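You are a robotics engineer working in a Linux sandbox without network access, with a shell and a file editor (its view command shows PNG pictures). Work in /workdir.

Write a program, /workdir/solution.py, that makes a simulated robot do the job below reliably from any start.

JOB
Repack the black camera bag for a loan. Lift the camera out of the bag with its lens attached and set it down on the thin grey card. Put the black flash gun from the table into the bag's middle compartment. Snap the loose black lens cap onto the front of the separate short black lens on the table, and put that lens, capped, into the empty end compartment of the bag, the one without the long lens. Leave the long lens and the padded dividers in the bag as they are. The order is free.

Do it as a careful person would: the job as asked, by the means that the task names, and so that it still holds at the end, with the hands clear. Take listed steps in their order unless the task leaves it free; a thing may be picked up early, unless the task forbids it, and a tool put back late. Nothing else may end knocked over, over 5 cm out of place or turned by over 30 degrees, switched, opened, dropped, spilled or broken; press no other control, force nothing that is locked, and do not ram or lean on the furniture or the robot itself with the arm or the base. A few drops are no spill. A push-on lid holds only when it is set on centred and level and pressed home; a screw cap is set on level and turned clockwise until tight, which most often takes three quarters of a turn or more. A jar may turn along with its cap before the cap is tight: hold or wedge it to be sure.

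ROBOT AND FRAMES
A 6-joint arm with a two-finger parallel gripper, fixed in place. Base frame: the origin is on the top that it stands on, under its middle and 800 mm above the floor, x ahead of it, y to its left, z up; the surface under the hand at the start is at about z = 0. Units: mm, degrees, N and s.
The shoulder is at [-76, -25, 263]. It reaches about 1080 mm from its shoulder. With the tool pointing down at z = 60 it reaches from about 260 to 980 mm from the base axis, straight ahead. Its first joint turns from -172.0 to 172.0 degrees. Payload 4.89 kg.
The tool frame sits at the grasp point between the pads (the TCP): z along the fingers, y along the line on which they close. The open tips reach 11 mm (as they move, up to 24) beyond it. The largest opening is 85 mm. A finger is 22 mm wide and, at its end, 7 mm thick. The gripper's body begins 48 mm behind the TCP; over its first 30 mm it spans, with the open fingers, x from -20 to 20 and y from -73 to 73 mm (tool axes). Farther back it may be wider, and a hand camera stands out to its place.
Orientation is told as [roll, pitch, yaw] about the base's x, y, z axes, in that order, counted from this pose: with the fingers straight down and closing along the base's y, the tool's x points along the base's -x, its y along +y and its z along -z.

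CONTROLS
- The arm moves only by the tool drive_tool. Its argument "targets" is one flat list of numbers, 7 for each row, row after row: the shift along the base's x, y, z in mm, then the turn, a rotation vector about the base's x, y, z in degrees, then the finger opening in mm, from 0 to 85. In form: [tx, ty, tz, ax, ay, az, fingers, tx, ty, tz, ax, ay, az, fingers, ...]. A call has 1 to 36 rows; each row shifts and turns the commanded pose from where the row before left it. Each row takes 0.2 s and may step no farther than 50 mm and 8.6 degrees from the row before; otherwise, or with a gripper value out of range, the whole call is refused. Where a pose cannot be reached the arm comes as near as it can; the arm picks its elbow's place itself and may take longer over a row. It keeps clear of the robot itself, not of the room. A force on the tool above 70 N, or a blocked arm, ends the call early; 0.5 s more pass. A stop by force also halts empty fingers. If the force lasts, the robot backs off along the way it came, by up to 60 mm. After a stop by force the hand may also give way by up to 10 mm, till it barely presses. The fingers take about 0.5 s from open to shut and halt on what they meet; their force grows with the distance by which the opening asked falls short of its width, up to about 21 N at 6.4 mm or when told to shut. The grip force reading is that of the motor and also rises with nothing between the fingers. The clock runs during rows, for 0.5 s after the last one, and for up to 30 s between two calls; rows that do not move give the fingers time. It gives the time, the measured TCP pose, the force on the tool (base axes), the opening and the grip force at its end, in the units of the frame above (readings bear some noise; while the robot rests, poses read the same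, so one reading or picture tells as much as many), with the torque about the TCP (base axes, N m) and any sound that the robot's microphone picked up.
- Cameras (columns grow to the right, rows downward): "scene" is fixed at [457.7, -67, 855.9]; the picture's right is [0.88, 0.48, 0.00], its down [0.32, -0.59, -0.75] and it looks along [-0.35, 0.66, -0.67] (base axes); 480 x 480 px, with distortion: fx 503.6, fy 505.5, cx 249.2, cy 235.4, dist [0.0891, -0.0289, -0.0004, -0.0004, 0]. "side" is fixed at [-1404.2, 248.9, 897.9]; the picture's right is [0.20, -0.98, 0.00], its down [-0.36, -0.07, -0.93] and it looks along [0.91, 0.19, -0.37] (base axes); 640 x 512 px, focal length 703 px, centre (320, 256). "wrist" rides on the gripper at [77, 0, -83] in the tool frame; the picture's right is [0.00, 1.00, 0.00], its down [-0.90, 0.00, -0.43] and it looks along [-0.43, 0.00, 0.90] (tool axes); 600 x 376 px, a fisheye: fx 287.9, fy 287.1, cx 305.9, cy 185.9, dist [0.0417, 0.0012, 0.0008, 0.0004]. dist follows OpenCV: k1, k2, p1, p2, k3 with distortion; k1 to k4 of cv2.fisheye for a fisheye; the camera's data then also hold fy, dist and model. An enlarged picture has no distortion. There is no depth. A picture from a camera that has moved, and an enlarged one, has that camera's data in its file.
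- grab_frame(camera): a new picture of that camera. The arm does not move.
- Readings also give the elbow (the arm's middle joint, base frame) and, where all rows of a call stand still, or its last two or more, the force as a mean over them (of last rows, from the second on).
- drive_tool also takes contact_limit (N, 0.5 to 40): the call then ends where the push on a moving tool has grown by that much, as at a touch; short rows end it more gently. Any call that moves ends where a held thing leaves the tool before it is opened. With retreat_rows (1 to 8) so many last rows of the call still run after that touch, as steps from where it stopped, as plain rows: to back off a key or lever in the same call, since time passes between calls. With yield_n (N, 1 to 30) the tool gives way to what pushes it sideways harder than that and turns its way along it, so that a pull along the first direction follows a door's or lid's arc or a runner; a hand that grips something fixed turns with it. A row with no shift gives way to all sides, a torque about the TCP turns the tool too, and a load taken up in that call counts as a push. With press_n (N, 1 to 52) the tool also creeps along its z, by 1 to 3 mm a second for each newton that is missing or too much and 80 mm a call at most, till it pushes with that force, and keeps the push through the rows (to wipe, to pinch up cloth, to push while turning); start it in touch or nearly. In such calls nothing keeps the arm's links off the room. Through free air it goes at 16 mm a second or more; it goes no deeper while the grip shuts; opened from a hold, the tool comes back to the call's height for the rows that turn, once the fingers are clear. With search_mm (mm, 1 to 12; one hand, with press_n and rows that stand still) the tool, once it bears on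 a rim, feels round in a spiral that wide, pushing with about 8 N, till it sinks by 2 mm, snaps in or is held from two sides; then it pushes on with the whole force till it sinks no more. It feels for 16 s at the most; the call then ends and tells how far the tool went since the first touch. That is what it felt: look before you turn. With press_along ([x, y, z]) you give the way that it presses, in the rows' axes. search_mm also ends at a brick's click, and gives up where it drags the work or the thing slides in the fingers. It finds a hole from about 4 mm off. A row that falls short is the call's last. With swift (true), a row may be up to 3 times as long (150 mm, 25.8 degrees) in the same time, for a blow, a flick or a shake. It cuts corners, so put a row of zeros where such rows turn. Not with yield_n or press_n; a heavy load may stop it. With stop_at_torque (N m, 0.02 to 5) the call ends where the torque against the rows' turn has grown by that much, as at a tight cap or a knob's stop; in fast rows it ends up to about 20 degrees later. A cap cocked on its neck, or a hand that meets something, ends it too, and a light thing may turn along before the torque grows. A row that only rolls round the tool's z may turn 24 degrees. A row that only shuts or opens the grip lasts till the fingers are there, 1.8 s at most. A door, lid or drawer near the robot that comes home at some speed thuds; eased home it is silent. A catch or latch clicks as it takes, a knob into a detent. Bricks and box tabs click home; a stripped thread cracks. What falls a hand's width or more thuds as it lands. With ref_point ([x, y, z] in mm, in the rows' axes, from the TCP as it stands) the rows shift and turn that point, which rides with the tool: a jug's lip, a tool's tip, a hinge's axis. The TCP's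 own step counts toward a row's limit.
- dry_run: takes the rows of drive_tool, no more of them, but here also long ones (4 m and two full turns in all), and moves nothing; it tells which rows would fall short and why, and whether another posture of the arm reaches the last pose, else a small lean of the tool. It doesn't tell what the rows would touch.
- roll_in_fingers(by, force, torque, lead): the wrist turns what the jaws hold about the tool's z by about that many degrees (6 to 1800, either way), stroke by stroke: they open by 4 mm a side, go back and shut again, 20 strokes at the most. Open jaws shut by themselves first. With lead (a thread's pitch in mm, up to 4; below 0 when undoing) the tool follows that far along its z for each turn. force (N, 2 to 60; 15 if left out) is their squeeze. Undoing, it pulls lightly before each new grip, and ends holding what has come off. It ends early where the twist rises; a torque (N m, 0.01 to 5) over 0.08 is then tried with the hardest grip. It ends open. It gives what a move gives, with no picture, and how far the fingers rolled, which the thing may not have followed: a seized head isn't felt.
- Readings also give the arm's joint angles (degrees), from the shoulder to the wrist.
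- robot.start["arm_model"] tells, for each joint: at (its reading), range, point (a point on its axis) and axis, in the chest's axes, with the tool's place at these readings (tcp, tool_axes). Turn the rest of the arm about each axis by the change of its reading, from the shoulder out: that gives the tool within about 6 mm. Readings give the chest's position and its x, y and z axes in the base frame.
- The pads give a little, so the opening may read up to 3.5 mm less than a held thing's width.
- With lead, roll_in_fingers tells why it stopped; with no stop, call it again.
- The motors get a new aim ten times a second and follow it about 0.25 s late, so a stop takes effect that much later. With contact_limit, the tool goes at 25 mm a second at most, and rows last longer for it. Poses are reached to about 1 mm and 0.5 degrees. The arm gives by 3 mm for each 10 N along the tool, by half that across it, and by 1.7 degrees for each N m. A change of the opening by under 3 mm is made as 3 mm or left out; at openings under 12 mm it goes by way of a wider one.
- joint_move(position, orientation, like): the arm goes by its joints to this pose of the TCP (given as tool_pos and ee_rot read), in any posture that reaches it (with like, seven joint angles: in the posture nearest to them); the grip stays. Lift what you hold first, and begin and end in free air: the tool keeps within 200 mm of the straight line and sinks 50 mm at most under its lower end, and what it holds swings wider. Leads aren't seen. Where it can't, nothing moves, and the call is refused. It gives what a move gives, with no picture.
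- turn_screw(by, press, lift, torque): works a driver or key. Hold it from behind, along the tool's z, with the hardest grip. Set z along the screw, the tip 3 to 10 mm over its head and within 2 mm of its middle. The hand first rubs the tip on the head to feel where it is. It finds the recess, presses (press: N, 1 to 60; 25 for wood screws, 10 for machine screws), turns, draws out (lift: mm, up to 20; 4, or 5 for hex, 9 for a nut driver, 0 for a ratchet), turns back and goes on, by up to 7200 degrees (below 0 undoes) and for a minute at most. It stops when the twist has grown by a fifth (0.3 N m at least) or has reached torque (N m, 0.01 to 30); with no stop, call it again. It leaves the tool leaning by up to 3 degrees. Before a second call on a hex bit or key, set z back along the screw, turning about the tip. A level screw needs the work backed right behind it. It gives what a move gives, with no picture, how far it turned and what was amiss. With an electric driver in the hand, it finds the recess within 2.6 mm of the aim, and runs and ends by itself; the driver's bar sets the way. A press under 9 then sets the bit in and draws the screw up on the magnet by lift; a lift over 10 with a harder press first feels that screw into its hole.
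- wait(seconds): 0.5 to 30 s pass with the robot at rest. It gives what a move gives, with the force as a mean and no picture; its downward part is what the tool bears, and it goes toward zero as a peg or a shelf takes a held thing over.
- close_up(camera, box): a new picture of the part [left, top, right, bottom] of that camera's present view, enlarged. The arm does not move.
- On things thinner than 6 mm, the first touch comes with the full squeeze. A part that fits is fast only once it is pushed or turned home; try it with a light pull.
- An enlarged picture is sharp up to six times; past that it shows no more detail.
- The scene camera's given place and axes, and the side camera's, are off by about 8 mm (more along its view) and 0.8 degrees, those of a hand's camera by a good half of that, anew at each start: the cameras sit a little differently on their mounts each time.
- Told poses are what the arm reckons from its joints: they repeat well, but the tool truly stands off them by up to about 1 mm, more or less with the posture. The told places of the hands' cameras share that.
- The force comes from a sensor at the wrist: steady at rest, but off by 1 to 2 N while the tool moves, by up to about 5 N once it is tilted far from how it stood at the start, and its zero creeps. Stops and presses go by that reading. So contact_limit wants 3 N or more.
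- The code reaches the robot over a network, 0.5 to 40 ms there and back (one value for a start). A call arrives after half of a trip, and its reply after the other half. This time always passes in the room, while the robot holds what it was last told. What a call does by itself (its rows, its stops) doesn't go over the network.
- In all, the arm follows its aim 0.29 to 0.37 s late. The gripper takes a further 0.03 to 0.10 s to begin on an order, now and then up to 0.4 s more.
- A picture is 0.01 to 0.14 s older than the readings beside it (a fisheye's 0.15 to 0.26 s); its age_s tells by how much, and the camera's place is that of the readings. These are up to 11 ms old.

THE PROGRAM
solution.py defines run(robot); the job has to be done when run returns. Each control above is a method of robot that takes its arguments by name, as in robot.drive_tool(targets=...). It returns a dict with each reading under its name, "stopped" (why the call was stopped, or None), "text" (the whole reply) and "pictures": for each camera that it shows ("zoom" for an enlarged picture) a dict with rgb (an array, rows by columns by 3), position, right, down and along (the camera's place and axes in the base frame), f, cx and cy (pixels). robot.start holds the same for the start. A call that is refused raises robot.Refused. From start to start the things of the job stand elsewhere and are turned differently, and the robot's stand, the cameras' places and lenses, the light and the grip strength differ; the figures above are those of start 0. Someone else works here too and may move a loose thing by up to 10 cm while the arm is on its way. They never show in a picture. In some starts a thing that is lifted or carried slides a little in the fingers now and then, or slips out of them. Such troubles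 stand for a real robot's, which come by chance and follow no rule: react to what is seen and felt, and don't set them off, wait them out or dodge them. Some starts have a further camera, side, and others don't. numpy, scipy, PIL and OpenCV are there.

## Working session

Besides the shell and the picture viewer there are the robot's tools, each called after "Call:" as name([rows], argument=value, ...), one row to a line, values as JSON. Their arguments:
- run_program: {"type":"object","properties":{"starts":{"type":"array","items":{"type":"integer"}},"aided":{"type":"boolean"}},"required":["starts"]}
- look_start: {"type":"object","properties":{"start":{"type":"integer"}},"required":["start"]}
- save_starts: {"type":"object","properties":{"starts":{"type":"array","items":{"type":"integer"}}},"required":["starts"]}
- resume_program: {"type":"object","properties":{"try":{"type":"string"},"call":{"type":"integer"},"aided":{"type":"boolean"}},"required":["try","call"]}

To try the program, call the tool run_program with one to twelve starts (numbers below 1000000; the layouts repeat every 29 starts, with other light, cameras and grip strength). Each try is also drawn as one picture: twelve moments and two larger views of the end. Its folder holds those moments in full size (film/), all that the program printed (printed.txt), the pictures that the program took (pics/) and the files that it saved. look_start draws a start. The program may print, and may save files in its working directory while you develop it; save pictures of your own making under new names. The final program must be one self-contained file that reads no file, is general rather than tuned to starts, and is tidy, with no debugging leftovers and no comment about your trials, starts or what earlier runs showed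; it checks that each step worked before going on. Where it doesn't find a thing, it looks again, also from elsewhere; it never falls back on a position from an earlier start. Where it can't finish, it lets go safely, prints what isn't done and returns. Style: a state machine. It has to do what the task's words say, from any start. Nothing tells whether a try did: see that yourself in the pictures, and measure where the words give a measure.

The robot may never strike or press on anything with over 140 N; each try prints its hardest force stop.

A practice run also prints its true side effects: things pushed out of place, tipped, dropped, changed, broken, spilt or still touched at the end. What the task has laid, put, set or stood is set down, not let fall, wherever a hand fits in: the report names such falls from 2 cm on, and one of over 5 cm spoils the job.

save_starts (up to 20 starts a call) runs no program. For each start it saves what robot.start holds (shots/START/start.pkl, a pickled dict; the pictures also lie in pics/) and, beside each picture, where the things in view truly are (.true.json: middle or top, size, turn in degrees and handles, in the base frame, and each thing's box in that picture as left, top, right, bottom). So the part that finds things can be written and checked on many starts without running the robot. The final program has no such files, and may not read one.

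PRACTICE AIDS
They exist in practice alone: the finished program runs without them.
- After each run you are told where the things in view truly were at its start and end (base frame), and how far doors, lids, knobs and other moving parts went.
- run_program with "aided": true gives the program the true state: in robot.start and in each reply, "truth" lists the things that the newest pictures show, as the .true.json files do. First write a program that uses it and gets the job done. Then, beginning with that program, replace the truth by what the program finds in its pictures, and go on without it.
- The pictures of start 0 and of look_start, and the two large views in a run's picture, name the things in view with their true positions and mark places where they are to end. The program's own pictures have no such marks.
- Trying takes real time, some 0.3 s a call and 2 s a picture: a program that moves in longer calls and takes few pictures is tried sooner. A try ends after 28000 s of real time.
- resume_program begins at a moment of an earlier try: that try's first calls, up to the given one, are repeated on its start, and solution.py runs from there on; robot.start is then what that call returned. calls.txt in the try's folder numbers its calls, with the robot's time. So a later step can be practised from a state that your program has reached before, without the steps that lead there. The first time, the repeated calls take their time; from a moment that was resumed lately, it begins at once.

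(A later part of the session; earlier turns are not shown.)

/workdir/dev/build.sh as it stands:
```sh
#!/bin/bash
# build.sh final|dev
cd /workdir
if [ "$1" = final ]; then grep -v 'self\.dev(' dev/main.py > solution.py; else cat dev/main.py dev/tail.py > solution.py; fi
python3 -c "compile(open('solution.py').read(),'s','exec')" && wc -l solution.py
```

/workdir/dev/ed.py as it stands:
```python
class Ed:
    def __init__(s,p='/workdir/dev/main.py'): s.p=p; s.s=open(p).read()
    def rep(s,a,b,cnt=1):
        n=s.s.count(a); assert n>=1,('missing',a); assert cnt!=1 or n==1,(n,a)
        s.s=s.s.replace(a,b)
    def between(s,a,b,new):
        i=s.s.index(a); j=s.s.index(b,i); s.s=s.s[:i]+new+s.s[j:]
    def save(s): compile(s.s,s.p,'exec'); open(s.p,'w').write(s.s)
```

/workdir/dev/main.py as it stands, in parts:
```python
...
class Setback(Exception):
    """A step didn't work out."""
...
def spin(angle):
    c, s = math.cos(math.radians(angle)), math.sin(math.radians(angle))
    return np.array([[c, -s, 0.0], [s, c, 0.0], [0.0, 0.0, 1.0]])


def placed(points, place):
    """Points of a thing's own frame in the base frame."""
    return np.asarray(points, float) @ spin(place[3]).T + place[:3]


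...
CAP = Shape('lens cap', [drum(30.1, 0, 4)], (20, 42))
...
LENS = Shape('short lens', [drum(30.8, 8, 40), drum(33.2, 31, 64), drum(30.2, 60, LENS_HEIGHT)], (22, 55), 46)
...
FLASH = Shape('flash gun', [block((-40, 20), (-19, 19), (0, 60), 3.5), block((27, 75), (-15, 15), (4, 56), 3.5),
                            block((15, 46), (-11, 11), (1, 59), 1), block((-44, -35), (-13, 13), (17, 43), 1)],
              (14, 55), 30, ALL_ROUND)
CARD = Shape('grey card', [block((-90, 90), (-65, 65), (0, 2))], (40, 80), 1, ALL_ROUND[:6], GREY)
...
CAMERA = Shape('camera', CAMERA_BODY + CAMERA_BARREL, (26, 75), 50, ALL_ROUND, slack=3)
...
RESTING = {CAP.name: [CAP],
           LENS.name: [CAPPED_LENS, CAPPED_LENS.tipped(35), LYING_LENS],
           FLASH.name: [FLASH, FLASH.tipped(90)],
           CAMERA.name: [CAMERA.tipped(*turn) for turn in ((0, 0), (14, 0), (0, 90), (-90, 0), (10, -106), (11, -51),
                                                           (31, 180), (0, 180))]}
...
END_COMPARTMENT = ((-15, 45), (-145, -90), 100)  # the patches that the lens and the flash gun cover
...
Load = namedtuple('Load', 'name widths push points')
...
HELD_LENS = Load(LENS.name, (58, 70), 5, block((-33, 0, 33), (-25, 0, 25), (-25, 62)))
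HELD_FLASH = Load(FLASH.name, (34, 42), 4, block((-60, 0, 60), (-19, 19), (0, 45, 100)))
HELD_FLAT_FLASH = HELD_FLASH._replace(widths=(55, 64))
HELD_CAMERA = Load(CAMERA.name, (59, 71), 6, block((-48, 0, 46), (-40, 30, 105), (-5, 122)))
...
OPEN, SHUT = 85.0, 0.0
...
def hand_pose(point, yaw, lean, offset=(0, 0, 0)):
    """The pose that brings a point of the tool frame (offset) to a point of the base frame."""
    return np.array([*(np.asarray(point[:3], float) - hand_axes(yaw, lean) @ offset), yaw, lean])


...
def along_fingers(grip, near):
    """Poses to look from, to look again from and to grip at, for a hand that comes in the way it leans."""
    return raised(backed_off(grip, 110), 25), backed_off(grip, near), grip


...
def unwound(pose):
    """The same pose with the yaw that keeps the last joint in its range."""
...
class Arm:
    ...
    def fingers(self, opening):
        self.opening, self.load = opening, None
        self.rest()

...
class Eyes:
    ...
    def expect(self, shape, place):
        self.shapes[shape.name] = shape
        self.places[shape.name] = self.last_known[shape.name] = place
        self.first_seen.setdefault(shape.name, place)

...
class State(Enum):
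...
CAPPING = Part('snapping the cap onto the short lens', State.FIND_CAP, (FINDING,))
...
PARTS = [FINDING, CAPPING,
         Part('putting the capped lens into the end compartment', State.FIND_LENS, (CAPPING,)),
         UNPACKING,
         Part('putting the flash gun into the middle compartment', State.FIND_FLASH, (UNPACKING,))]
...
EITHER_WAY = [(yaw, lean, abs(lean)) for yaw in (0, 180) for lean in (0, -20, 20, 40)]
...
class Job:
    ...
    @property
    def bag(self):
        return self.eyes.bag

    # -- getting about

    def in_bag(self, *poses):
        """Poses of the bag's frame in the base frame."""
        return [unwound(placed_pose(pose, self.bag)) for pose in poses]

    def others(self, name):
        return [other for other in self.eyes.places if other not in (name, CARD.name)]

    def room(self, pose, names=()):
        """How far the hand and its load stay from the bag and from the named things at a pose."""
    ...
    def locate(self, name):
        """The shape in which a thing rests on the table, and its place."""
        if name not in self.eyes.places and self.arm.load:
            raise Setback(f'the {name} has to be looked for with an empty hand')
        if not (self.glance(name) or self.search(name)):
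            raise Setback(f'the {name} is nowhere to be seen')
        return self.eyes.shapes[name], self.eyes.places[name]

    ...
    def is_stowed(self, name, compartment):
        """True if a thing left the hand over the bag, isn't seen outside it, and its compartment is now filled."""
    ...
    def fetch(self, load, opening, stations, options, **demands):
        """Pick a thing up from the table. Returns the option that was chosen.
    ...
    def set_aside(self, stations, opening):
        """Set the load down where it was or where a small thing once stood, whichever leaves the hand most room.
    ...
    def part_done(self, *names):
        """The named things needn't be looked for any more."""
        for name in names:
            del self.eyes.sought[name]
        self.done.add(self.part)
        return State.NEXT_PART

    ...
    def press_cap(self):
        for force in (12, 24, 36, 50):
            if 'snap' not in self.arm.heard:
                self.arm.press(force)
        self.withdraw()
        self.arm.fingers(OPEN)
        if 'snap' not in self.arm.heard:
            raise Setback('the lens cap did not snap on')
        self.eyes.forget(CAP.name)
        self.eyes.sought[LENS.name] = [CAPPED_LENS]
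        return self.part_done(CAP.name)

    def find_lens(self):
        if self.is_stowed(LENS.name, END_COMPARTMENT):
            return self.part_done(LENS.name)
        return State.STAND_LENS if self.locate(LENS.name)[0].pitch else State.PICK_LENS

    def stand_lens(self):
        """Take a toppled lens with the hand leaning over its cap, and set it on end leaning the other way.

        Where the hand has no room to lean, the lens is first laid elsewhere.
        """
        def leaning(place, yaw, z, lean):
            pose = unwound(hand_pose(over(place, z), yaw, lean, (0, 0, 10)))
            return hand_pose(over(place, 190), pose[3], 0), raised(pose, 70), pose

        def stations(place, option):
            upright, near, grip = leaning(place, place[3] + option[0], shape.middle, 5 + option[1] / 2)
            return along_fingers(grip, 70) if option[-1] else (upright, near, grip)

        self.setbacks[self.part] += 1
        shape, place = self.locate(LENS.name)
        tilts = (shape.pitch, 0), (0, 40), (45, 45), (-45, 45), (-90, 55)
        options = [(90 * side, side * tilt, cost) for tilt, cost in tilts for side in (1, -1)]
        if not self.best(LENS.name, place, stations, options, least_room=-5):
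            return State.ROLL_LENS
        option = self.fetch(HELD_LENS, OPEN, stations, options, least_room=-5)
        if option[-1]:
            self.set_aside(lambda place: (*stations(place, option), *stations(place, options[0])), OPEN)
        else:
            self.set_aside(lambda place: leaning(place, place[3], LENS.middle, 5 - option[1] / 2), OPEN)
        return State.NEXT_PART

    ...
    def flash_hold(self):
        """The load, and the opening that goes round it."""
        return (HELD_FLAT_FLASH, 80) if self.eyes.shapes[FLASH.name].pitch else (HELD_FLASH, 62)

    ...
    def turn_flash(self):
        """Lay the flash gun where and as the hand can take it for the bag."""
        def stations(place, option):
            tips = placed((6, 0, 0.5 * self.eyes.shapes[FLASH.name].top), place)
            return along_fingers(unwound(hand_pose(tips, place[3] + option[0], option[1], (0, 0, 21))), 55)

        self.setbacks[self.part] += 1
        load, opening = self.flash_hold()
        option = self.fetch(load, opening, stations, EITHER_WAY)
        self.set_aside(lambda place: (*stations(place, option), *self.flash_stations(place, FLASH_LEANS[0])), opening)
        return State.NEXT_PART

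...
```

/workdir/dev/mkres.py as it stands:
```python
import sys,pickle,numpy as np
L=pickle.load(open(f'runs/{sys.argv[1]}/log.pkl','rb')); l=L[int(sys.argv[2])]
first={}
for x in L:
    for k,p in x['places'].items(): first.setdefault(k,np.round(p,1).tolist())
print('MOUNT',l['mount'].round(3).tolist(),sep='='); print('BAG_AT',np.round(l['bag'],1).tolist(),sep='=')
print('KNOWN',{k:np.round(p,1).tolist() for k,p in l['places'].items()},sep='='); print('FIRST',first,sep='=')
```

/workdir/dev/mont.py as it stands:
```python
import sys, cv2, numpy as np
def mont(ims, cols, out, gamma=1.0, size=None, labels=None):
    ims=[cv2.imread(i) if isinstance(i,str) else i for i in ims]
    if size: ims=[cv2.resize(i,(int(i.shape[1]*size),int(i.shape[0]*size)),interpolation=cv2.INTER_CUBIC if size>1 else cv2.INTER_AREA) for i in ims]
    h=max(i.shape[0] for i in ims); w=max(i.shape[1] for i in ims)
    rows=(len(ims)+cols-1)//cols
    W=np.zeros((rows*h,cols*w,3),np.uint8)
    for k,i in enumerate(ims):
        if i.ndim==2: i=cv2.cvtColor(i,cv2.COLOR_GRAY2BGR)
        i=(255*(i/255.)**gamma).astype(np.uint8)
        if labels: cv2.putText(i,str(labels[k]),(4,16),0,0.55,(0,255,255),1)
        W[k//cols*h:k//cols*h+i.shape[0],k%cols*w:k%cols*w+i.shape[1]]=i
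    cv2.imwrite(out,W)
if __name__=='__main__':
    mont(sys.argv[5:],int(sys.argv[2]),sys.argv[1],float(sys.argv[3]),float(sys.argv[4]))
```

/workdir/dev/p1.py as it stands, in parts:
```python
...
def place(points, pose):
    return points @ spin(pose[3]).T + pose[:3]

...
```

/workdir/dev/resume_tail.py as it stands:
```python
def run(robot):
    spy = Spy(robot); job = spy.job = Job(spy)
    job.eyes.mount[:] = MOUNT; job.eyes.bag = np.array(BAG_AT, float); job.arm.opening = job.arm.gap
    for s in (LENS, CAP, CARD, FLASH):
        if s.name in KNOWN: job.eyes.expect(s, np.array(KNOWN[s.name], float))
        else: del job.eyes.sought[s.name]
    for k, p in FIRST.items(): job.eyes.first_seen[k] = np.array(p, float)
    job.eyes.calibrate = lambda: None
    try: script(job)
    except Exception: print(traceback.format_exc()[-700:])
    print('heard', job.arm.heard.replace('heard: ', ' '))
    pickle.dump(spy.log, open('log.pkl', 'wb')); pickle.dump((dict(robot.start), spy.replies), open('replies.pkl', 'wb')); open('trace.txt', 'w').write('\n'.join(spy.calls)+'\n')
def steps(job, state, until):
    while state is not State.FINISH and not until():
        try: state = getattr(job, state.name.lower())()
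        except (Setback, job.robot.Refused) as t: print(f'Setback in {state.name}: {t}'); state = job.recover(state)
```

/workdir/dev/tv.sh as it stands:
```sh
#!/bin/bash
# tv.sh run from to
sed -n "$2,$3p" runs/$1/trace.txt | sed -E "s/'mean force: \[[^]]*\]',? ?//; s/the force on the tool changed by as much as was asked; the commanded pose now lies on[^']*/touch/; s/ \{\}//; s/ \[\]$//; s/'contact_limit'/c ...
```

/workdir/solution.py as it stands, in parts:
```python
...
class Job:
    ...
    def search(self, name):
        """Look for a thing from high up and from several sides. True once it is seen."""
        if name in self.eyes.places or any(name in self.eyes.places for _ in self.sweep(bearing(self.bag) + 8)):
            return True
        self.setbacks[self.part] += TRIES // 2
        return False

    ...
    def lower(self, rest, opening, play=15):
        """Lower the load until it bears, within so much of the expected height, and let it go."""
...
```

```bash
cd /workdir && cat dev/ml.py dev/tg.py; python3 - <<'E'
import pickle,numpy as np
for s in (2005,2006):
    L=pickle.load(open(f'runs/042_start{s}/log.pkl','rb'))
    for i,l in enumerate(L):
        if int(l['tag'].split()[0])>(148 if s==2005 else 162):
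            t=l['truth'].get('flash gun')
            print(s,i,l['tag'],np.round(l['places'].get('flash gun',[0]),1),l['shapes'].get('flash gun'),t['centre'],t['yaw'],np.round(l['bag'],1))
E
```

```text
import sys,pickle; sys.path.insert(0,'/workdir/dev')
from mont import mont
L=pickle.load(open(sys.argv[1]+'/log.pkl','rb'))
idx=[int(i) for i in sys.argv[4:]] or range(len(L))
mont([L[i]['pic']['rgb'][...,::-1].copy() for i in idx],int(sys.argv[2]),'/workdir/pics/m.png',0.55,float(sys.argv[3]),[f"{i} {L[i]['tag']}" for i in idx])
import sys,pickle,glob; sys.path.insert(0,'/workdir/dev')
from main import *
from types import SimpleNamespace as NS
def view(l,mount=None):
    load={x.name:x for x in (HELD_CAP,HELD_LENS,HELD_FLASH,HELD_CAMERA)}.get(l['load'])
    return View(l['pic'], l['mount'] if mount is None else mount, NS(gap=l['opening'], load=load, tool=l['rot'], tcp=l['pos']))
def inner(v,shape,place):
    _, pixels, _ = outline(v, shape, place)
    middle = pixels.mean(0)
    tone, free = v.sample(middle + (pixels - middle) * np.array([0.3, 0.55, 0.8])[:, None, None])
    return np.percentile(tone[free],[35,65]).round(2).tolist() if free.any() else None
if __name__=='__main__':
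    L=pickle.load(open('runs/018_start12/log.pkl','rb'))
    for i,sh in ((4,CAP),(5,CAP),(8,CAP),(11,CAP),(12,LENS),(14,LENS),(18,LENS)):
        l=L[i]; v=view(l); f=fit(v,sh,l['places'][sh.name]); print(i,l['places'][sh.name].round(1),f.place.round(1),round(f.visible,2),round(f.support,2),inner(v,sh,f.place),has_tone(v,sh,f.place),l['mount'].round(1))
    print([ (l['tag'],l['truth'].get('fixed telephoto lens',{}).get('centre')) for l in L[11:19]])
    for d in sorted(glob.glob('runs/01[58]_*')):
        L=pickle.load(open(d+'/log.pkl','rb')); R={}
        for i,l in enumerate(L[:-1]):
            if l['pic']['rgb'].shape[0]!=376: continue
            v=view(l)
            for sh in (CAP,LENS,FLASH,CARD):
                p=L[i+1]['places'].get(sh.name)
                if p is None: continue
                f=fit(v,sh,p,spans=())
                if f.visible>0.7 and f.support>0.7: R.setdefault(sh.name,[]).append(inner(v,sh,p))
        print(d[5:],{k:(min(x[0] for x in r),max(x[1] for x in r)) for k,r in R.items()})
2005 37 151 find_flash [0] (0, 0) [149.0, 851.0, 30.0] -59.0 [3.108e+02 8.062e+02 0.000e+00 3.000e-01]
2005 38 152 find_flash [0] (0, 0) [149.0, 851.0, 30.0] -59.0 [3.111e+02 8.061e+02 0.000e+00 3.000e-01]
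2005 39 154 find_flash [0] (0, 0) [149.0, 851.0, 30.0] -59.0 [3.111e+02 8.061e+02 0.000e+00 3.000e-01]
2005 40 156 find_flash [0] (0, 0) [149.0, 851.0, 30.0] -59.0 [3.111e+02 8.061e+02 0.000e+00 3.000e-01]
2005 41 159 find_flash [148.5 852.9   0.  106.6] (0, 0) [149.0, 851.0, 30.0] -59.0 [3.111e+02 8.061e+02 0.000e+00 3.000e-01]
2005 42 162 find_flash [148.5 852.9   0.  106.6] (0, 0) [149.0, 851.0, 30.0] -59.0 [3.114e+02 8.060e+02 0.000e+00 2.000e-01]
2005 43 165 find_flash [148.5 852.9   0.  106.6] (0, 0) [149.0, 851.0, 30.0] -59.0 [3.115e+02 8.062e+02 0.000e+00 2.000e-01]
2005 44 168 find_flash [148.5 852.9   0.  106.6] (0, 0) [149.0, 851.0, 30.0] -59.0 [3.112e+02 8.062e+02 0.000e+00 3.000e-01]
2005 45 171 find_flash [148.5 852.9   0.  106.6] (0, 0) [149.0, 851.0, 30.0] -59.0 [311.2 806.    0.    0. ]
2005 46 174 find_flash [148.5 852.9   0.  106.6] (0, 0) [149.0, 851.0, 30.0] -59.0 [3.115e+02 8.060e+02 0.000e+00 2.000e-01]
2005 47 177 find_flash [148.5 852.9   0.  106.6] (0, 0) [149.0, 851.0, 30.0] -59.0 [3.114e+02 8.059e+02 0.000e+00 3.000e-01]
2005 48 180 find_flash [148.5 852.9   0.  106.6] (0, 0) [149.0, 851.0, 30.0] -59.0 [3.112e+02 8.061e+02 0.000e+00 2.000e-01]
2005 49 183 find_flash [148.5 852.9   0.  106.6] (0, 0) [149.0, 851.0, 30.0] -59.0 [3.115e+02 8.062e+02 0.000e+00 2.000e-01]
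2006 41 165 find_flash [0] (0, 0) [725.0, 546.0, 30.0] -91.0 [824.5 385.2   0.  315.3]
2006 42 166 find_flash [0] (0, 0) [725.0, 546.0, 30.0] -91.0 [824.1 384.9   0.  315.4]
2006 43 168 find_flash [0] (0, 0) [725.0, 546.0, 30.0] -91.0 [824.1 384.9   0.  315.4]
2006 44 170 find_flash [0] (0, 0) [725.0, 546.0, 30.0] -91.0 [824.1 384.9   0.  315.4]
2006 45 172 find_flash [0] (0, 0) [725.0, 546.0, 30.0] -91.0 [824.1 384.9   0.  315.4]
2006 46 174 find_flash [0] (0, 0) [725.0, 546.0, 30.0] -91.0 [824.1 384.9   0.  315.4]
2006 47 176 find_flash [0] (0, 0) [725.0, 546.0, 30.0] -91.0 [824.1 384.9   0.  315.4]
2006 48 179 find_flash [0] (0, 0) [725.0, 546.0, 30.0] -91.0 [824.1 384.9   0.  315.4]
2006 49 181 find_flash [0] (0, 0) [725.0, 546.0, 30.0] -91.0 [824.1 384.9   0.  315.4]
2006 50 183 find_flash [0] (0, 0) [725.0, 546.0, 30.0] -91.0 [824.1 384.9   0.  315.4]
2006 51 186 find_flash [725.1 546.9   0.   79. ] (0, 0) [725.0, 546.0, 30.0] -91.0 [824.1 384.9   0.  315.4]
2006 52 189 find_flash [725.1 546.9   0.   79. ] (0, 0) [725.0, 546.0, 30.0] -91.0 [824.5 384.8   0.  315.3]
2006 53 192 find_flash [725.1 546.9   0.   79. ] (0, 0) [725.0, 546.0, 30.0] -91.0 [824.3 384.9   0.  315.4]
2006 54 195 find_flash [725.1 546.9   0.   79. ] (0, 0) [725.0, 546.0, 30.0] -91.0 [824.6 385.    0.  315.2]
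2006 55 198 find_flash [725.1 546.9   0.   79. ] (0, 0) [725.0, 546.0, 30.0] -91.0 [824.6 384.8   0.  315.3]
2006 56 201 find_flash [725.1 546.9   0.   79. ] (0, 0) [725.0, 546.0, 30.0] -91.0 [824.4 384.9   0.  315.2]
2006 57 204 find_flash [725.1 546.9   0.   79. ] (0, 0) [725.0, 546.0, 30.0] -91.0 [824.5 385.2   0.  315.3]
2006 58 207 find_flash [725.1 546.9   0.   79. ] (0, 0) [725.0, 546.0, 30.0] -91.0 [824.5 384.7   0.  315.4]
2006 59 210 find_flash [725.1 546.9   0.   79. ] (0, 0) [725.0, 546.0, 30.0] -91.0 [824.6 384.7   0.  315.4]
```

```bash
cd /workdir && python3 dev/ml.py runs/042_start2005 2 1 37 39 40 41 && cp pics/m.png pics/m5.png && python3 dev/ml.py runs/042_start2006 2 1 43 45 50 51
```

```text
(no output)
```

View /workdir/pics/m5.png

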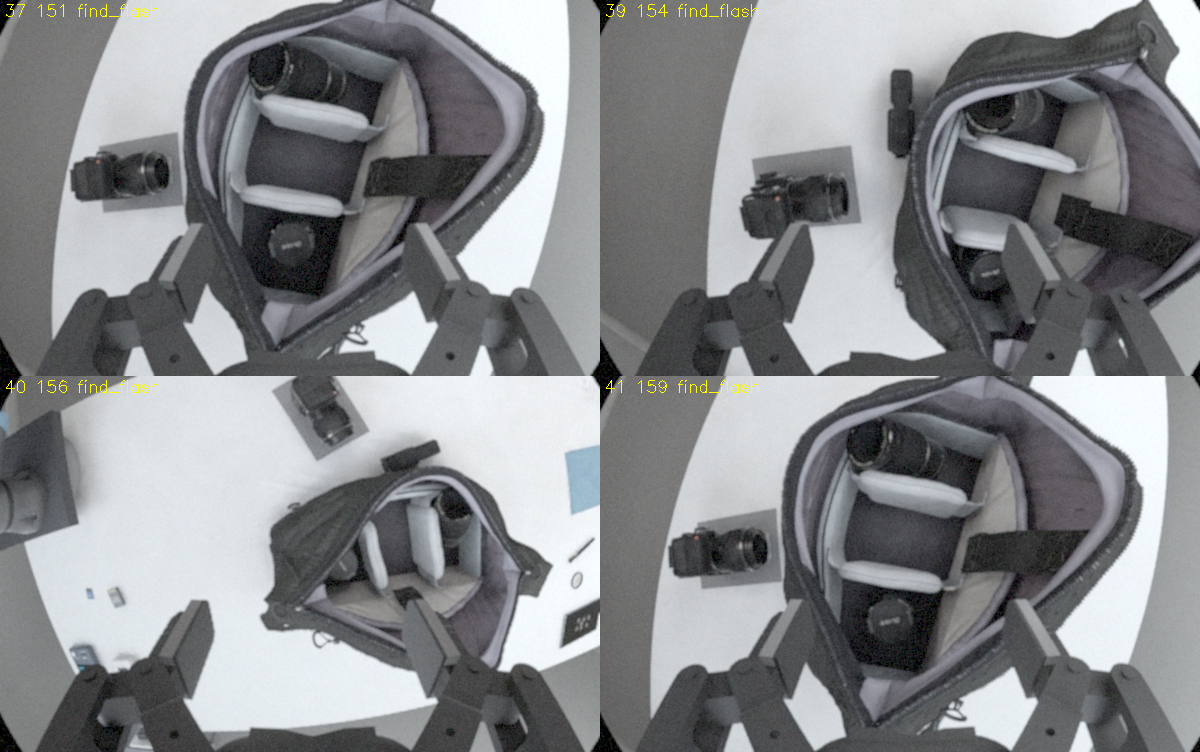

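View /workdir/pics/m.png

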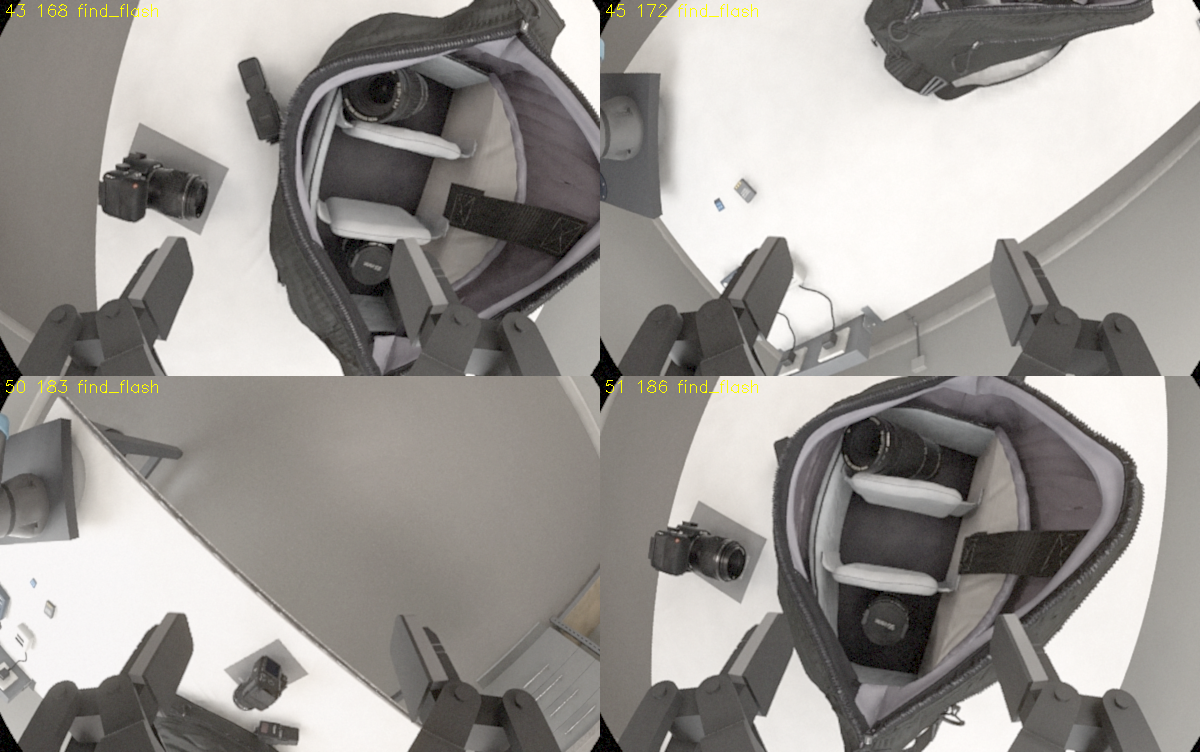

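```bash
cd /workdir && cat > dev/tw.py <<'E'
from tg import *
def mk(l):
    j=Job.__new__(Job); j.arm=NS(load=None,pose=np.array([0,0,0,0,0.])); j.eyes=NS(bag=l['bag'],places=dict(l['places']),shapes={FLASH.name:FLASH,CAMERA.name:RESTING[CAMERA.name][0],CARD.name:CARD,LENS.name:LENS,CAP.name:CAP}); return j
for s,i in ((2005,42),(2006,52)):
    l=pickle.load(open(f'runs/042_start{s}/log.pkl','rb'))[i]; j=mk(l); place=l['places'][FLASH.name]
    print(s, list(l['places']), ((place[:3]-l['bag'][:3])@spin(l['bag'][3])).round(), place[3]-l['bag'][3])
    for x in (6,52,-22):
        for yaw in (0,180):
            row=[]
            for lean in (-20,0,20,40,55,65):
                tips=placed((x,0,30),place)
                P=along_fingers(unwound(hand_pose(tips,place[3]+yaw,lean,(0,0,21))),55)
                row.append(f"{lean}:{min(j.room(p) for p in P):.0f}/{min(j.room(p,j.others(FLASH.name)) for p in P):.0f}{'' if all(map(reachable,P)) else 'X'}")
            print('  x',x,'yaw',yaw,*row)
E
PYTHONPATH=$PYTHONPATH:dev python3 dev/tw.py
```

```text
2005 ['grey card', 'camera', 'flash gun'] [-163.   47.    0.] 106.4654298804936
  x 6 yaw 0 -20:-71/-71 0:-51/-51 20:-36/-36X 40:-28/-28X 55:-26/-26X 65:-25/-25X
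  x 6 yaw 180 -20:-36/-36X 0:-51/-51 20:-71/-71 40:-76/-76 55:-79/-79X 65:-82/-82X
  x 52 yaw 0 -20:-48/-48 0:-21/-21X 20:-4/-4X 40:3/3X 55:4/4X 65:5/5X
  x 52 yaw 180 -20:-4/-4X 0:-21/-21X 20:-48/-48 40:-67/-67 55:-74/-74X 65:-81/-81X
  x -22 yaw 0 -20:-75/-75 0:-66/-66 20:-55/-55X 40:-44/-44X 55:-43/-43X 65:-42/-42X
  x -22 yaw 180 -20:-55/-55X 0:-66/-66 20:-75/-75 40:-80/-80 55:-82/-82X 65:-84/-84X
2006 ['grey card', 'camera', 'flash gun'] [-185.   45.    0.] -236.30405561360578
  x 6 yaw 0 -20:-51/-51 0:-23/-23 20:-3/-3X 40:3/3X 55:6/6X 65:7/7X
  x 6 yaw 180 -20:-1/-1X 0:-19/-19 20:-51/-51 40:-71/-71 55:-83/-83X 65:-102/-102X
  x 52 yaw 0 -20:-26/-26 0:-3/-3 20:24/24X 40:42/42X 55:45/45X 65:46/46X
  x 52 yaw 180 -20:38/38X 0:20/20 20:-15/-15 40:-62/-62 55:-78/-78X 65:-87/-87X
  x -22 yaw 0 -20:-67/-67 0:-43/-43 20:-24/-24X 40:-20/-20X 55:-18/-18X 65:-17/-17X
  x -22 yaw 180 -20:-24/-24X 0:-43/-43 20:-67/-67 40:-83/-83 55:-91/-91X 65:-104/-104X
```

```bash
cd /workdir && grep -n "heard" runs/042_start2007/trace.txt | cut -c1-330; grep -l "pop" runs/*/trace.txt | head; cat runs/042_start2007/printed.txt | cut -c1-200
```

```text
71:71 press_cap t=122.5 n=5 {'press_n': 24, 'press_along': [0, 0, -1]} p=[217.3, 387.0, 112.9] r=[0.1, 0.0, 120.2] F=[-4.4, -2.2, 23.1] w=0.0 ['mean force: [-3.62, -1.91, 23.11]', 'heard: snap']
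119:119 stow_lens t=222.3 n=21 {'contact_limit': 6} p=[323.8, 694.1, 97.6] r=[-0.1, -14.0, -71.6] F=[0.4, 0.5, -2.2] w=60.0 ['heard: pop', 'stopped in row 5: the force on the tool changed by as much as was asked; the commanded pose now lies on the ro']
120:120 stow_lens t=223.3 n=2 {} p=[323.8, 694.1, 97.6] r=[-0.1, -14.0, -71.6] F=[0.2, 0.0, 0.5] w=75.7 ['heard: snap']
runs/042_start2007/trace.txt
DROP lens cap [218.0, 386.0, 112.0] Setback in SEAT_CAP: the lens cap slipped out of the fingers
DROP short lens [263.0, 524.0, 284.0] Setback in STOW_LENS: the short lens slipped out of the fingers
DROP camera [270.0, 806.0, 207.0] Setback in LIFT_CAMERA: the camera slipped out of the fingers
DROP flash gun [6.0, 906.0, 258.0] Setback in STOW_FLASH: the flash gun slipped out of the fingers
Setback in STOW_FLASH: the flash gun slipped out of the fingers
The bag is repacked.
heard  snap pop snap
```

```bash
cd /workdir && bash dev/tv.sh 042_start2007 100 124 230; grep -h "stow_lens" runs/035_start104[0-3]/trace.txt | grep "'contact_limit': 6" | cut -c1-170
```

```text
100 stand_lens t=177.7 n=4 p=[149.3, 526.1, 67.4] r=[0.2, 50.3, -89.9] F=[1.8, -0.6, -3.5] w=66.0
101 stand_lens t=179.4 n=10 {cl: 5} p=[148.7, 525.7, 55.5] r=[0.1, 50.2, -90.0] F=[2.1, 0.3, -2.6] w=66.0 ['stopped in row 6: touch']
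102 stand_lens t=180.5 n=2 p=[148.7, 525.7, 55.5] r=[0.1, 50.2, -89.9] F=[2.2, 0.4, 0.3] w=84.8
103 stand_lens t=183.9 n=14 p=[149.5, 534.5, 189.2] r=[-0.4, 0.1, -90.0] F=[0.2, -0.6, -0.1] w=84.8
104 find_lens t=186.8 n=11 p=[330.0, 746.8, 362.0] r=[0.0, 25.0, -73.4] F=[0.6, 0.0, -0.2] w=84.8
105 find_lens grab_frame
106 find_lens t=190.8 n=10 p=[164.1, 476.2, 350.1] r=[0.1, 14.7, -73.7] F=[1.0, 0.8, 0.0] w=84.8
107 find_lens grab_frame
108 pick_lens t=194.0 n=10 p=[144.5, 534.2, 168.9] r=[0.0, -13.8, -29.8] F=[-0.2, 0.4, 0.7] w=84.8
109 pick_lens grab_frame
110 pick_lens t=195.2 n=2 p=[144.5, 534.1, 169.0] r=[-0.1, -13.8, -29.8] F=[0.0, 0.2, 0.6] w=84.8
111 pick_lens t=196.7 n=4 p=[145.7, 534.8, 116.7] r=[-0.1, -14.3, -29.8] F=[-0.2, 0.4, 0.9] w=84.8
112 pick_lens grab_frame
113 pick_lens t=200.0 n=13 {cl: 5} p=[146.5, 533.6, 56.7] r=[-0.2, -13.8, -30.3] F=[0.0, 0.1, 0.6] w=84.8
114 pick_lens t=201.2 n=2 p=[146.8, 533.4, 57.1] r=[-0.2, -13.9, -30.3] F=[-0.3, 0.5, 0.5] w=66.8
115 pick_lens t=204.6 n=6 p=[146.5, 533.8, 87.2] r=[-0.2, -13.8, -30.3] F=[-0.3, 0.2, -3.9] w=63.2
116 stow_lens t=208.9 n=14 p=[329.0, 712.1, 345.6] r=[0.2, -3.1, -65.4] F=[-0.2, 0.2, -3.7] w=62.4
117 stow_lens t=216.8 n=36 {cl: 14} p=[337.3, 713.0, 176.0] r=[0.4, -21.5, -74.9] F=[-0.8, -0.4, -3.7] w=60.4
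118 stow_lens t=220.8 n=17 {cl: 14} p=[323.7, 694.5, 102.0] r=[0.0, -14.0, -71.6] F=[-0.3, 0.1, -4.5] w=60.4
119 stow_lens t=222.3 n=21 {cl: 6} p=[323.8, 694.1, 97.6] r=[-0.1, -14.0, -71.6] F=[0.4, 0.5, -2.2] w=60.0 ['heard: pop', 'stopped in row 5: touch']
120 stow_lens t=223.3 n=2 p=[323.8, 694.1, 97.6] r=[-0.1, -14.0, -71.6] F=[0.2, 0.0, 0.5] w=75.7 ['heard: snap']
121 stow_lens t=227.0 n=15 p=[338.5, 710.7, 159.5] r=[0.1, -22.0, -76.8] F=[-0.5, -0.5, -0.1] w=75.7
122 stow_lens t=230.2 n=13 p=[328.5, 713.5, 345.0] r=[0.2, -3.0, -65.6] F=[-0.3, 0.0, -0.2] w=75.7
123 stow_lens t=231.3 n=2 p=[328.6, 713.5, 345.0] r=[0.2, -3.0, -65.6] F=[-0.3, 0.2, -0.2] w=85.2
124 find_lens t=233.3 n=7 p=[330.0, 746.0, 363.0] r=[-0.3, 24.9, -73.5] F=[1.1, -0.3, 0.2] w=85.2
48 stow_lens t=99.5 n=21 {'contact_limit': 6} p=[718.7, 263.3, 74.5] r=[-0.1, -13.5, -116.6] F=[-1.0, -1.0, -2.5] w=66.4 ['stopped in row 15: the force on the tool change
48 stow_lens t=98.9 n=21 {'contact_limit': 6} p=[755.8, 296.6, 74.0] r=[0.1, -13.5, -116.6] F=[0.9, 0.6, -3.2] w=67.0 ['stopped in row 15: the force on the tool changed b
50 stow_lens t=100.3 n=21 {'contact_limit': 6} p=[754.6, 297.1, 73.5] r=[-0.2, -13.2, -117.0] F=[-0.4, 0.3, -1.3] w=67.0 ['stopped in row 15: the force on the tool change
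50 stow_lens t=102.2 n=21 {'contact_limit': 6} p=[720.8, 262.1, 73.3] r=[-0.1, -13.0, -117.0] F=[0.0, -0.5, -1.5] w=66.8 ['stopped in row 15: the force on the tool change
```

```bash
cd /workdir && cat > /tmp/e.py <<'E'
import sys; sys.path.insert(0,'dev')
from ed import Ed
e=Ed()
e.rep("""HELD_FLASH = Load(FLASH.name, (34, 42), 4,""","""HELD_FLASH = Load(FLASH.name, (26, 42), 4,""")
e.rep("HELD_FLAT_FLASH = HELD_FLASH._replace(widths=(55, 64))","HELD_FLAT_FLASH = HELD_FLASH._replace(widths=(48, 64))")
e.between('''        """Lay the flash gun where and as the hand can take it for the bag."""''','''        self.set_aside(lambda place: (*stations(place, option), *self.flash_stations''','''        """Lay the flash gun where and as the hand can take it for the bag, holding it by its middle or its head."""
        def stations(place, option):
            along, yaw, lean, _ = option
            tips = placed((along, 0, 0.5 * self.eyes.shapes[FLASH.name].top), place)
            return along_fingers(unwound(hand_pose(tips, place[3] + yaw, lean, (0, 0, 21))), 55)

        self.setbacks[self.part] += 1
        load, opening = self.flash_hold()
        options = [(along, yaw, lean, cost + along) for along in (6, 46) for yaw, lean, cost in EITHER_WAY]
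        option = self.fetch(load, opening, stations, options)
''')
e.rep("""    def bag(self):
        return self.eyes.bag
""","""    def bag(self):
        return self.eyes.bag

    @property
    def capped(self):
        \"\"\"The cap snaps as it catches, and pops as it comes loose.\"\"\"
        return self.arm.heard.rfind('snap') > self.arm.heard.rfind('pop')
""")
e.rep("if 'snap' not in self.arm.heard:","if not self.capped:",2)
e.between("""    def find_lens(self):""","""    def stand_lens(self):""","""    def find_lens(self):
        stowed = self.is_stowed(LENS.name, END_COMPARTMENT)
        if not stowed and self.locate(LENS.name)[0].pitch:
            return State.STAND_LENS
        if not self.capped:
            self.done.remove(CAPPING)
            self.eyes.sought.update({CAP.name: [CAP], LENS.name: [LENS]})
            raise Setback('the lens cap has come loose')
        return self.part_done(LENS.name) if stowed else State.PICK_LENS

""")
e.save()
E
python3 /tmp/e.py
cat > dev/s_flash.py <<'E'
def script(job):
    job.done=set(PARTS[:4]); job.part=PARTS[4]
    job.eyes.sought.pop(CARD.name,None)
    job.eyes.expect(RESTING[CAMERA.name][0], np.array(KNOWN[CAMERA.name], float))
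    job.eyes.sought[FLASH.name]=RESTING[FLASH.name]; job.eyes.last_known[FLASH.name]=job.arm.tcp; job.arm.fingers(OPEN)
    steps(job,State.FIND_FLASH,lambda: PARTS[4] in job.done or job.setbacks[PARTS[4]]>=6)
    print(PARTS[4] in job.done)
E
(cat dev/main.py dev/tail.py dev/resume_tail.py dev/s_flash.py; python3 dev/mkres.py 042_start2006 43) > solution.py; tail -4 solution.py; sed -n 160,165p runs/042_start2006/calls.txt | cut -c1-150
```

```text
MOUNT=[6.33, -0.728, 3.432, -0.478, 0.088, -0.156]
BAG_AT=[824.1, 384.9, 0.0, 315.4]
KNOWN={'grey card': [523.8, 540.7, 0.0, 123.9], 'camera': [520.1, 536.4, 0.0, -131.5]}
FIRST={'short lens': [447.7, 181.8, 0.0, 0.0], 'lens cap': [356.7, 269.3, 0.0, 0.0], 'grey card': [516.9, 549.4, 0.0, 123.8], 'flash gun': [679.5, 694.3, 0.0, 65.8], 'camera': [524.3, 540.6, 0.0, -131.0]}
160 307.6 s drive_tool
161 307.6 s grab_frame
162 309.7 s drive_tool
163 311.1 s drive_tool
164 313.0 s drive_tool
165 316.3 s drive_tool
```

```bash
cd /workdir && sed -n 165,176p runs/042_start2006/calls.txt | cut -c1-150; bash dev/tv.sh 042_start2006 160 165
```

```text
165 316.3 s drive_tool
166 317.9 s drive_tool
167 319.0 s drive_tool
168 321.7 s drive_tool
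169 321.7 s grab_frame
170 323.7 s close_up
171 325.6 s drive_tool
172 325.6 s grab_frame
173 329.9 s drive_tool
174 329.9 s grab_frame
175 334.0 s drive_tool
176 334.0 s grab_frame
160 pick_flash t=311.1 n=2 p=[680.1, 671.3, 61.4] r=[0.3, 33.1, -113.7] F=[0.6, -0.3, 2.8] w=38.1
161 pick_flash t=313.0 n=6 p=[679.9, 671.8, 90.8] r=[0.4, 33.0, -113.6] F=[0.3, -0.2, -3.4] w=38.1
162 stow_flash t=317.9 n=21 p=[755.6, 496.0, 340.1] r=[-0.1, 13.8, -71.5] F=[-0.3, 0.2, -0.3] w=0.0
163 recover t=319.0 n=2 p=[755.6, 496.0, 340.1] r=[-0.1, 13.8, -71.5] F=[-0.2, 0.1, -0.2] w=85.0
164 find_flash t=321.7 n=10 p=[796.5, 330.7, 362.4] r=[0.0, 25.1, -119.3] F=[0.3, 0.3, -0.8] w=85.0
165 find_flash grab_frame
```

Call:
resume_program(try="042_start2006", call=167, aided=true)

```text
start 2006: the program ran to its end; ended at 446 s after 57 calls; force stops 0; side effects: none; picture: runs/044_start2006/film.png
truly, at the start (base frame, mm): reflex camera middle [793.0, 416.0, 74.0], turned 176.0 degrees; grey card middle [524.0, 541.0, 1.0], turned 34.0 degrees; flash gun middle [685.0, 682.0, 30.0], turned -101.0 degrees; fixed telephoto lens middle [457.0, 182.0, 42.0], turned -30.0 degrees; zip pull middle [696.0, 214.0, 231.0], turned -129.0 degrees
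truly, at the end (base frame, mm): reflex camera middle [511.0, 553.0, 64.0], turned 145.0 degrees; grey card middle [524.0, 541.0, 1.0], turned 34.0 degrees; flash gun middle [850.0, 361.0, 41.0], turned 64.0 degrees; fixed telephoto lens middle [754.0, 295.0, 53.0], turned -126.0 degrees; tablet strap middle [908.0, 312.0, 196.0], its own corners [[893.0, 343.0, 127.0], [864.0, 309.0, 127.0], [919.0, 284.0, 259.0], [956.0, 305.0, 268.0]], 55% lying open; zip pull middle [696.0, 214.0, 230.0], turned -129.0 degrees; zip pull middle [783.0, 194.0, 205.0], turned -115.0 degrees; camera bag middle [851.0, 377.0, 138.0]; fifty-five millimetre lens cap middle [754.0, 295.0, 98.0], turned 130.0 degrees; right padded divider middle [801.0, 343.0, 77.0], turned -135.0 degrees; zip pull middle [996.0, 501.0, 233.0], turned 36.0 degrees; flash battery door middle [860.0, 352.0, 72.0], turned to -0.0 degrees (shut 0.0, open 120.0); right divider tab middle [736.0, 399.0, 75.0], turned to 0.1 degrees (shut -70.0, open 70.0); focus ring middle [754.0, 295.0, 62.0], turned to 0.0 degrees (shut 0.0, open 150.0); right divider front hook tape middle [729.0, 409.0, 75.0], turned to -0.1 degrees (shut -25.0, open 25.0); left padded divider middle [877.0, 425.0, 77.0], turned -135.0 degrees
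truly, parts that move: card door turns from 0 (shut) to 120 (open) degrees: -0 at the start, -0 to -0 on the way, -0 at the end; battery door turns from 0 (shut) to 110 (open) degrees: 0 at the start, 0 to 0 on the way, 0 at the end; right divider tab turns from -70 (shut) to 70 (open) degrees: 0 at the start, -2.8 to 0.1 on the way, 0.1 at the end; zoom ring turns from 0 (shut) to 70 (open) degrees: 0 at the start, 0 to 0.4 on the way, 0.4 at the end; focus ring turns from 0 (shut) to 150 (open) degrees: 0 at the start, 0 to 0.2 on the way, 0 at the end; fixed telephoto aperture ring turns from 0 (shut) to 45 (open) degrees: 0 at the start, 0 to 0 on the way, 0 at the end; flash lock wheel turns from 0 (shut) to 120 (open) degrees: 0 at the start, 0 to 0 on the way, 0 at the end; flash battery door turns from 0 (shut) to 120 (open) degrees: -0 at the start, -0 to -0 on the way, -0 at the end
down [0.4, 0.1, -0.2]; flash down [0.1, 1.5, -46.7]; True
heard  thud
```

```bash
cd /workdir && bash dev/build.sh final && python3 - <<'E'
import ast,re,collections
src=open('solution.py').read(); t=ast.parse(src)
loads=collections.Counter(); 
for n in ast.walk(t):
    if isinstance(n,ast.Name) and isinstance(n.ctx,ast.Load): loads[n.id]+=1
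    if isinstance(n,ast.Attribute) and isinstance(n.ctx,ast.Load): loads[n.attr]+=1
states={s.lower() for s in re.findall(r'    (\w+) = auto',src)}
for n in ast.walk(t):
    if isinstance(n,(ast.FunctionDef,ast.ClassDef)) and not loads[n.name] and n.name not in states and not n.name.startswith('__'): print('def',n.name)
    if isinstance(n,ast.Name) and isinstance(n.ctx,ast.Store) and not loads[n.id] and n.id!='_': print('name',n.id,n.lineno)
    if isinstance(n,ast.Attribute) and isinstance(n.ctx,ast.Store) and not loads[n.attr]: print('attr',n.attr)
    if isinstance(n,(ast.Import,ast.ImportFrom)):
        for a in n.names:
            if not loads[a.asname or a.name]: print('import',a.name)
for f in ast.walk(t):
    if isinstance(f,ast.FunctionDef):
        L={n.id for n in ast.walk(f) if isinstance(n,ast.Name) and isinstance(n.ctx,ast.Load)}
        S={n.id for n in ast.walk(f) if isinstance(n,ast.Name) and isinstance(n.ctx,ast.Store)}|{a.arg for a in f.args.args}
        u=S-L-{'_','self'}
        if u: print('local',f.name,u)
print('long',[i+1 for i,l in enumerate(src.split('\n')) if len(l)>120])
print([l for l in src.split('\n') if re.search(r'trial|\bstart \d|truth|debug|TODO',l)])
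E
```

```text
1508 solution.py
local stations {'place'}
long []
[]
```

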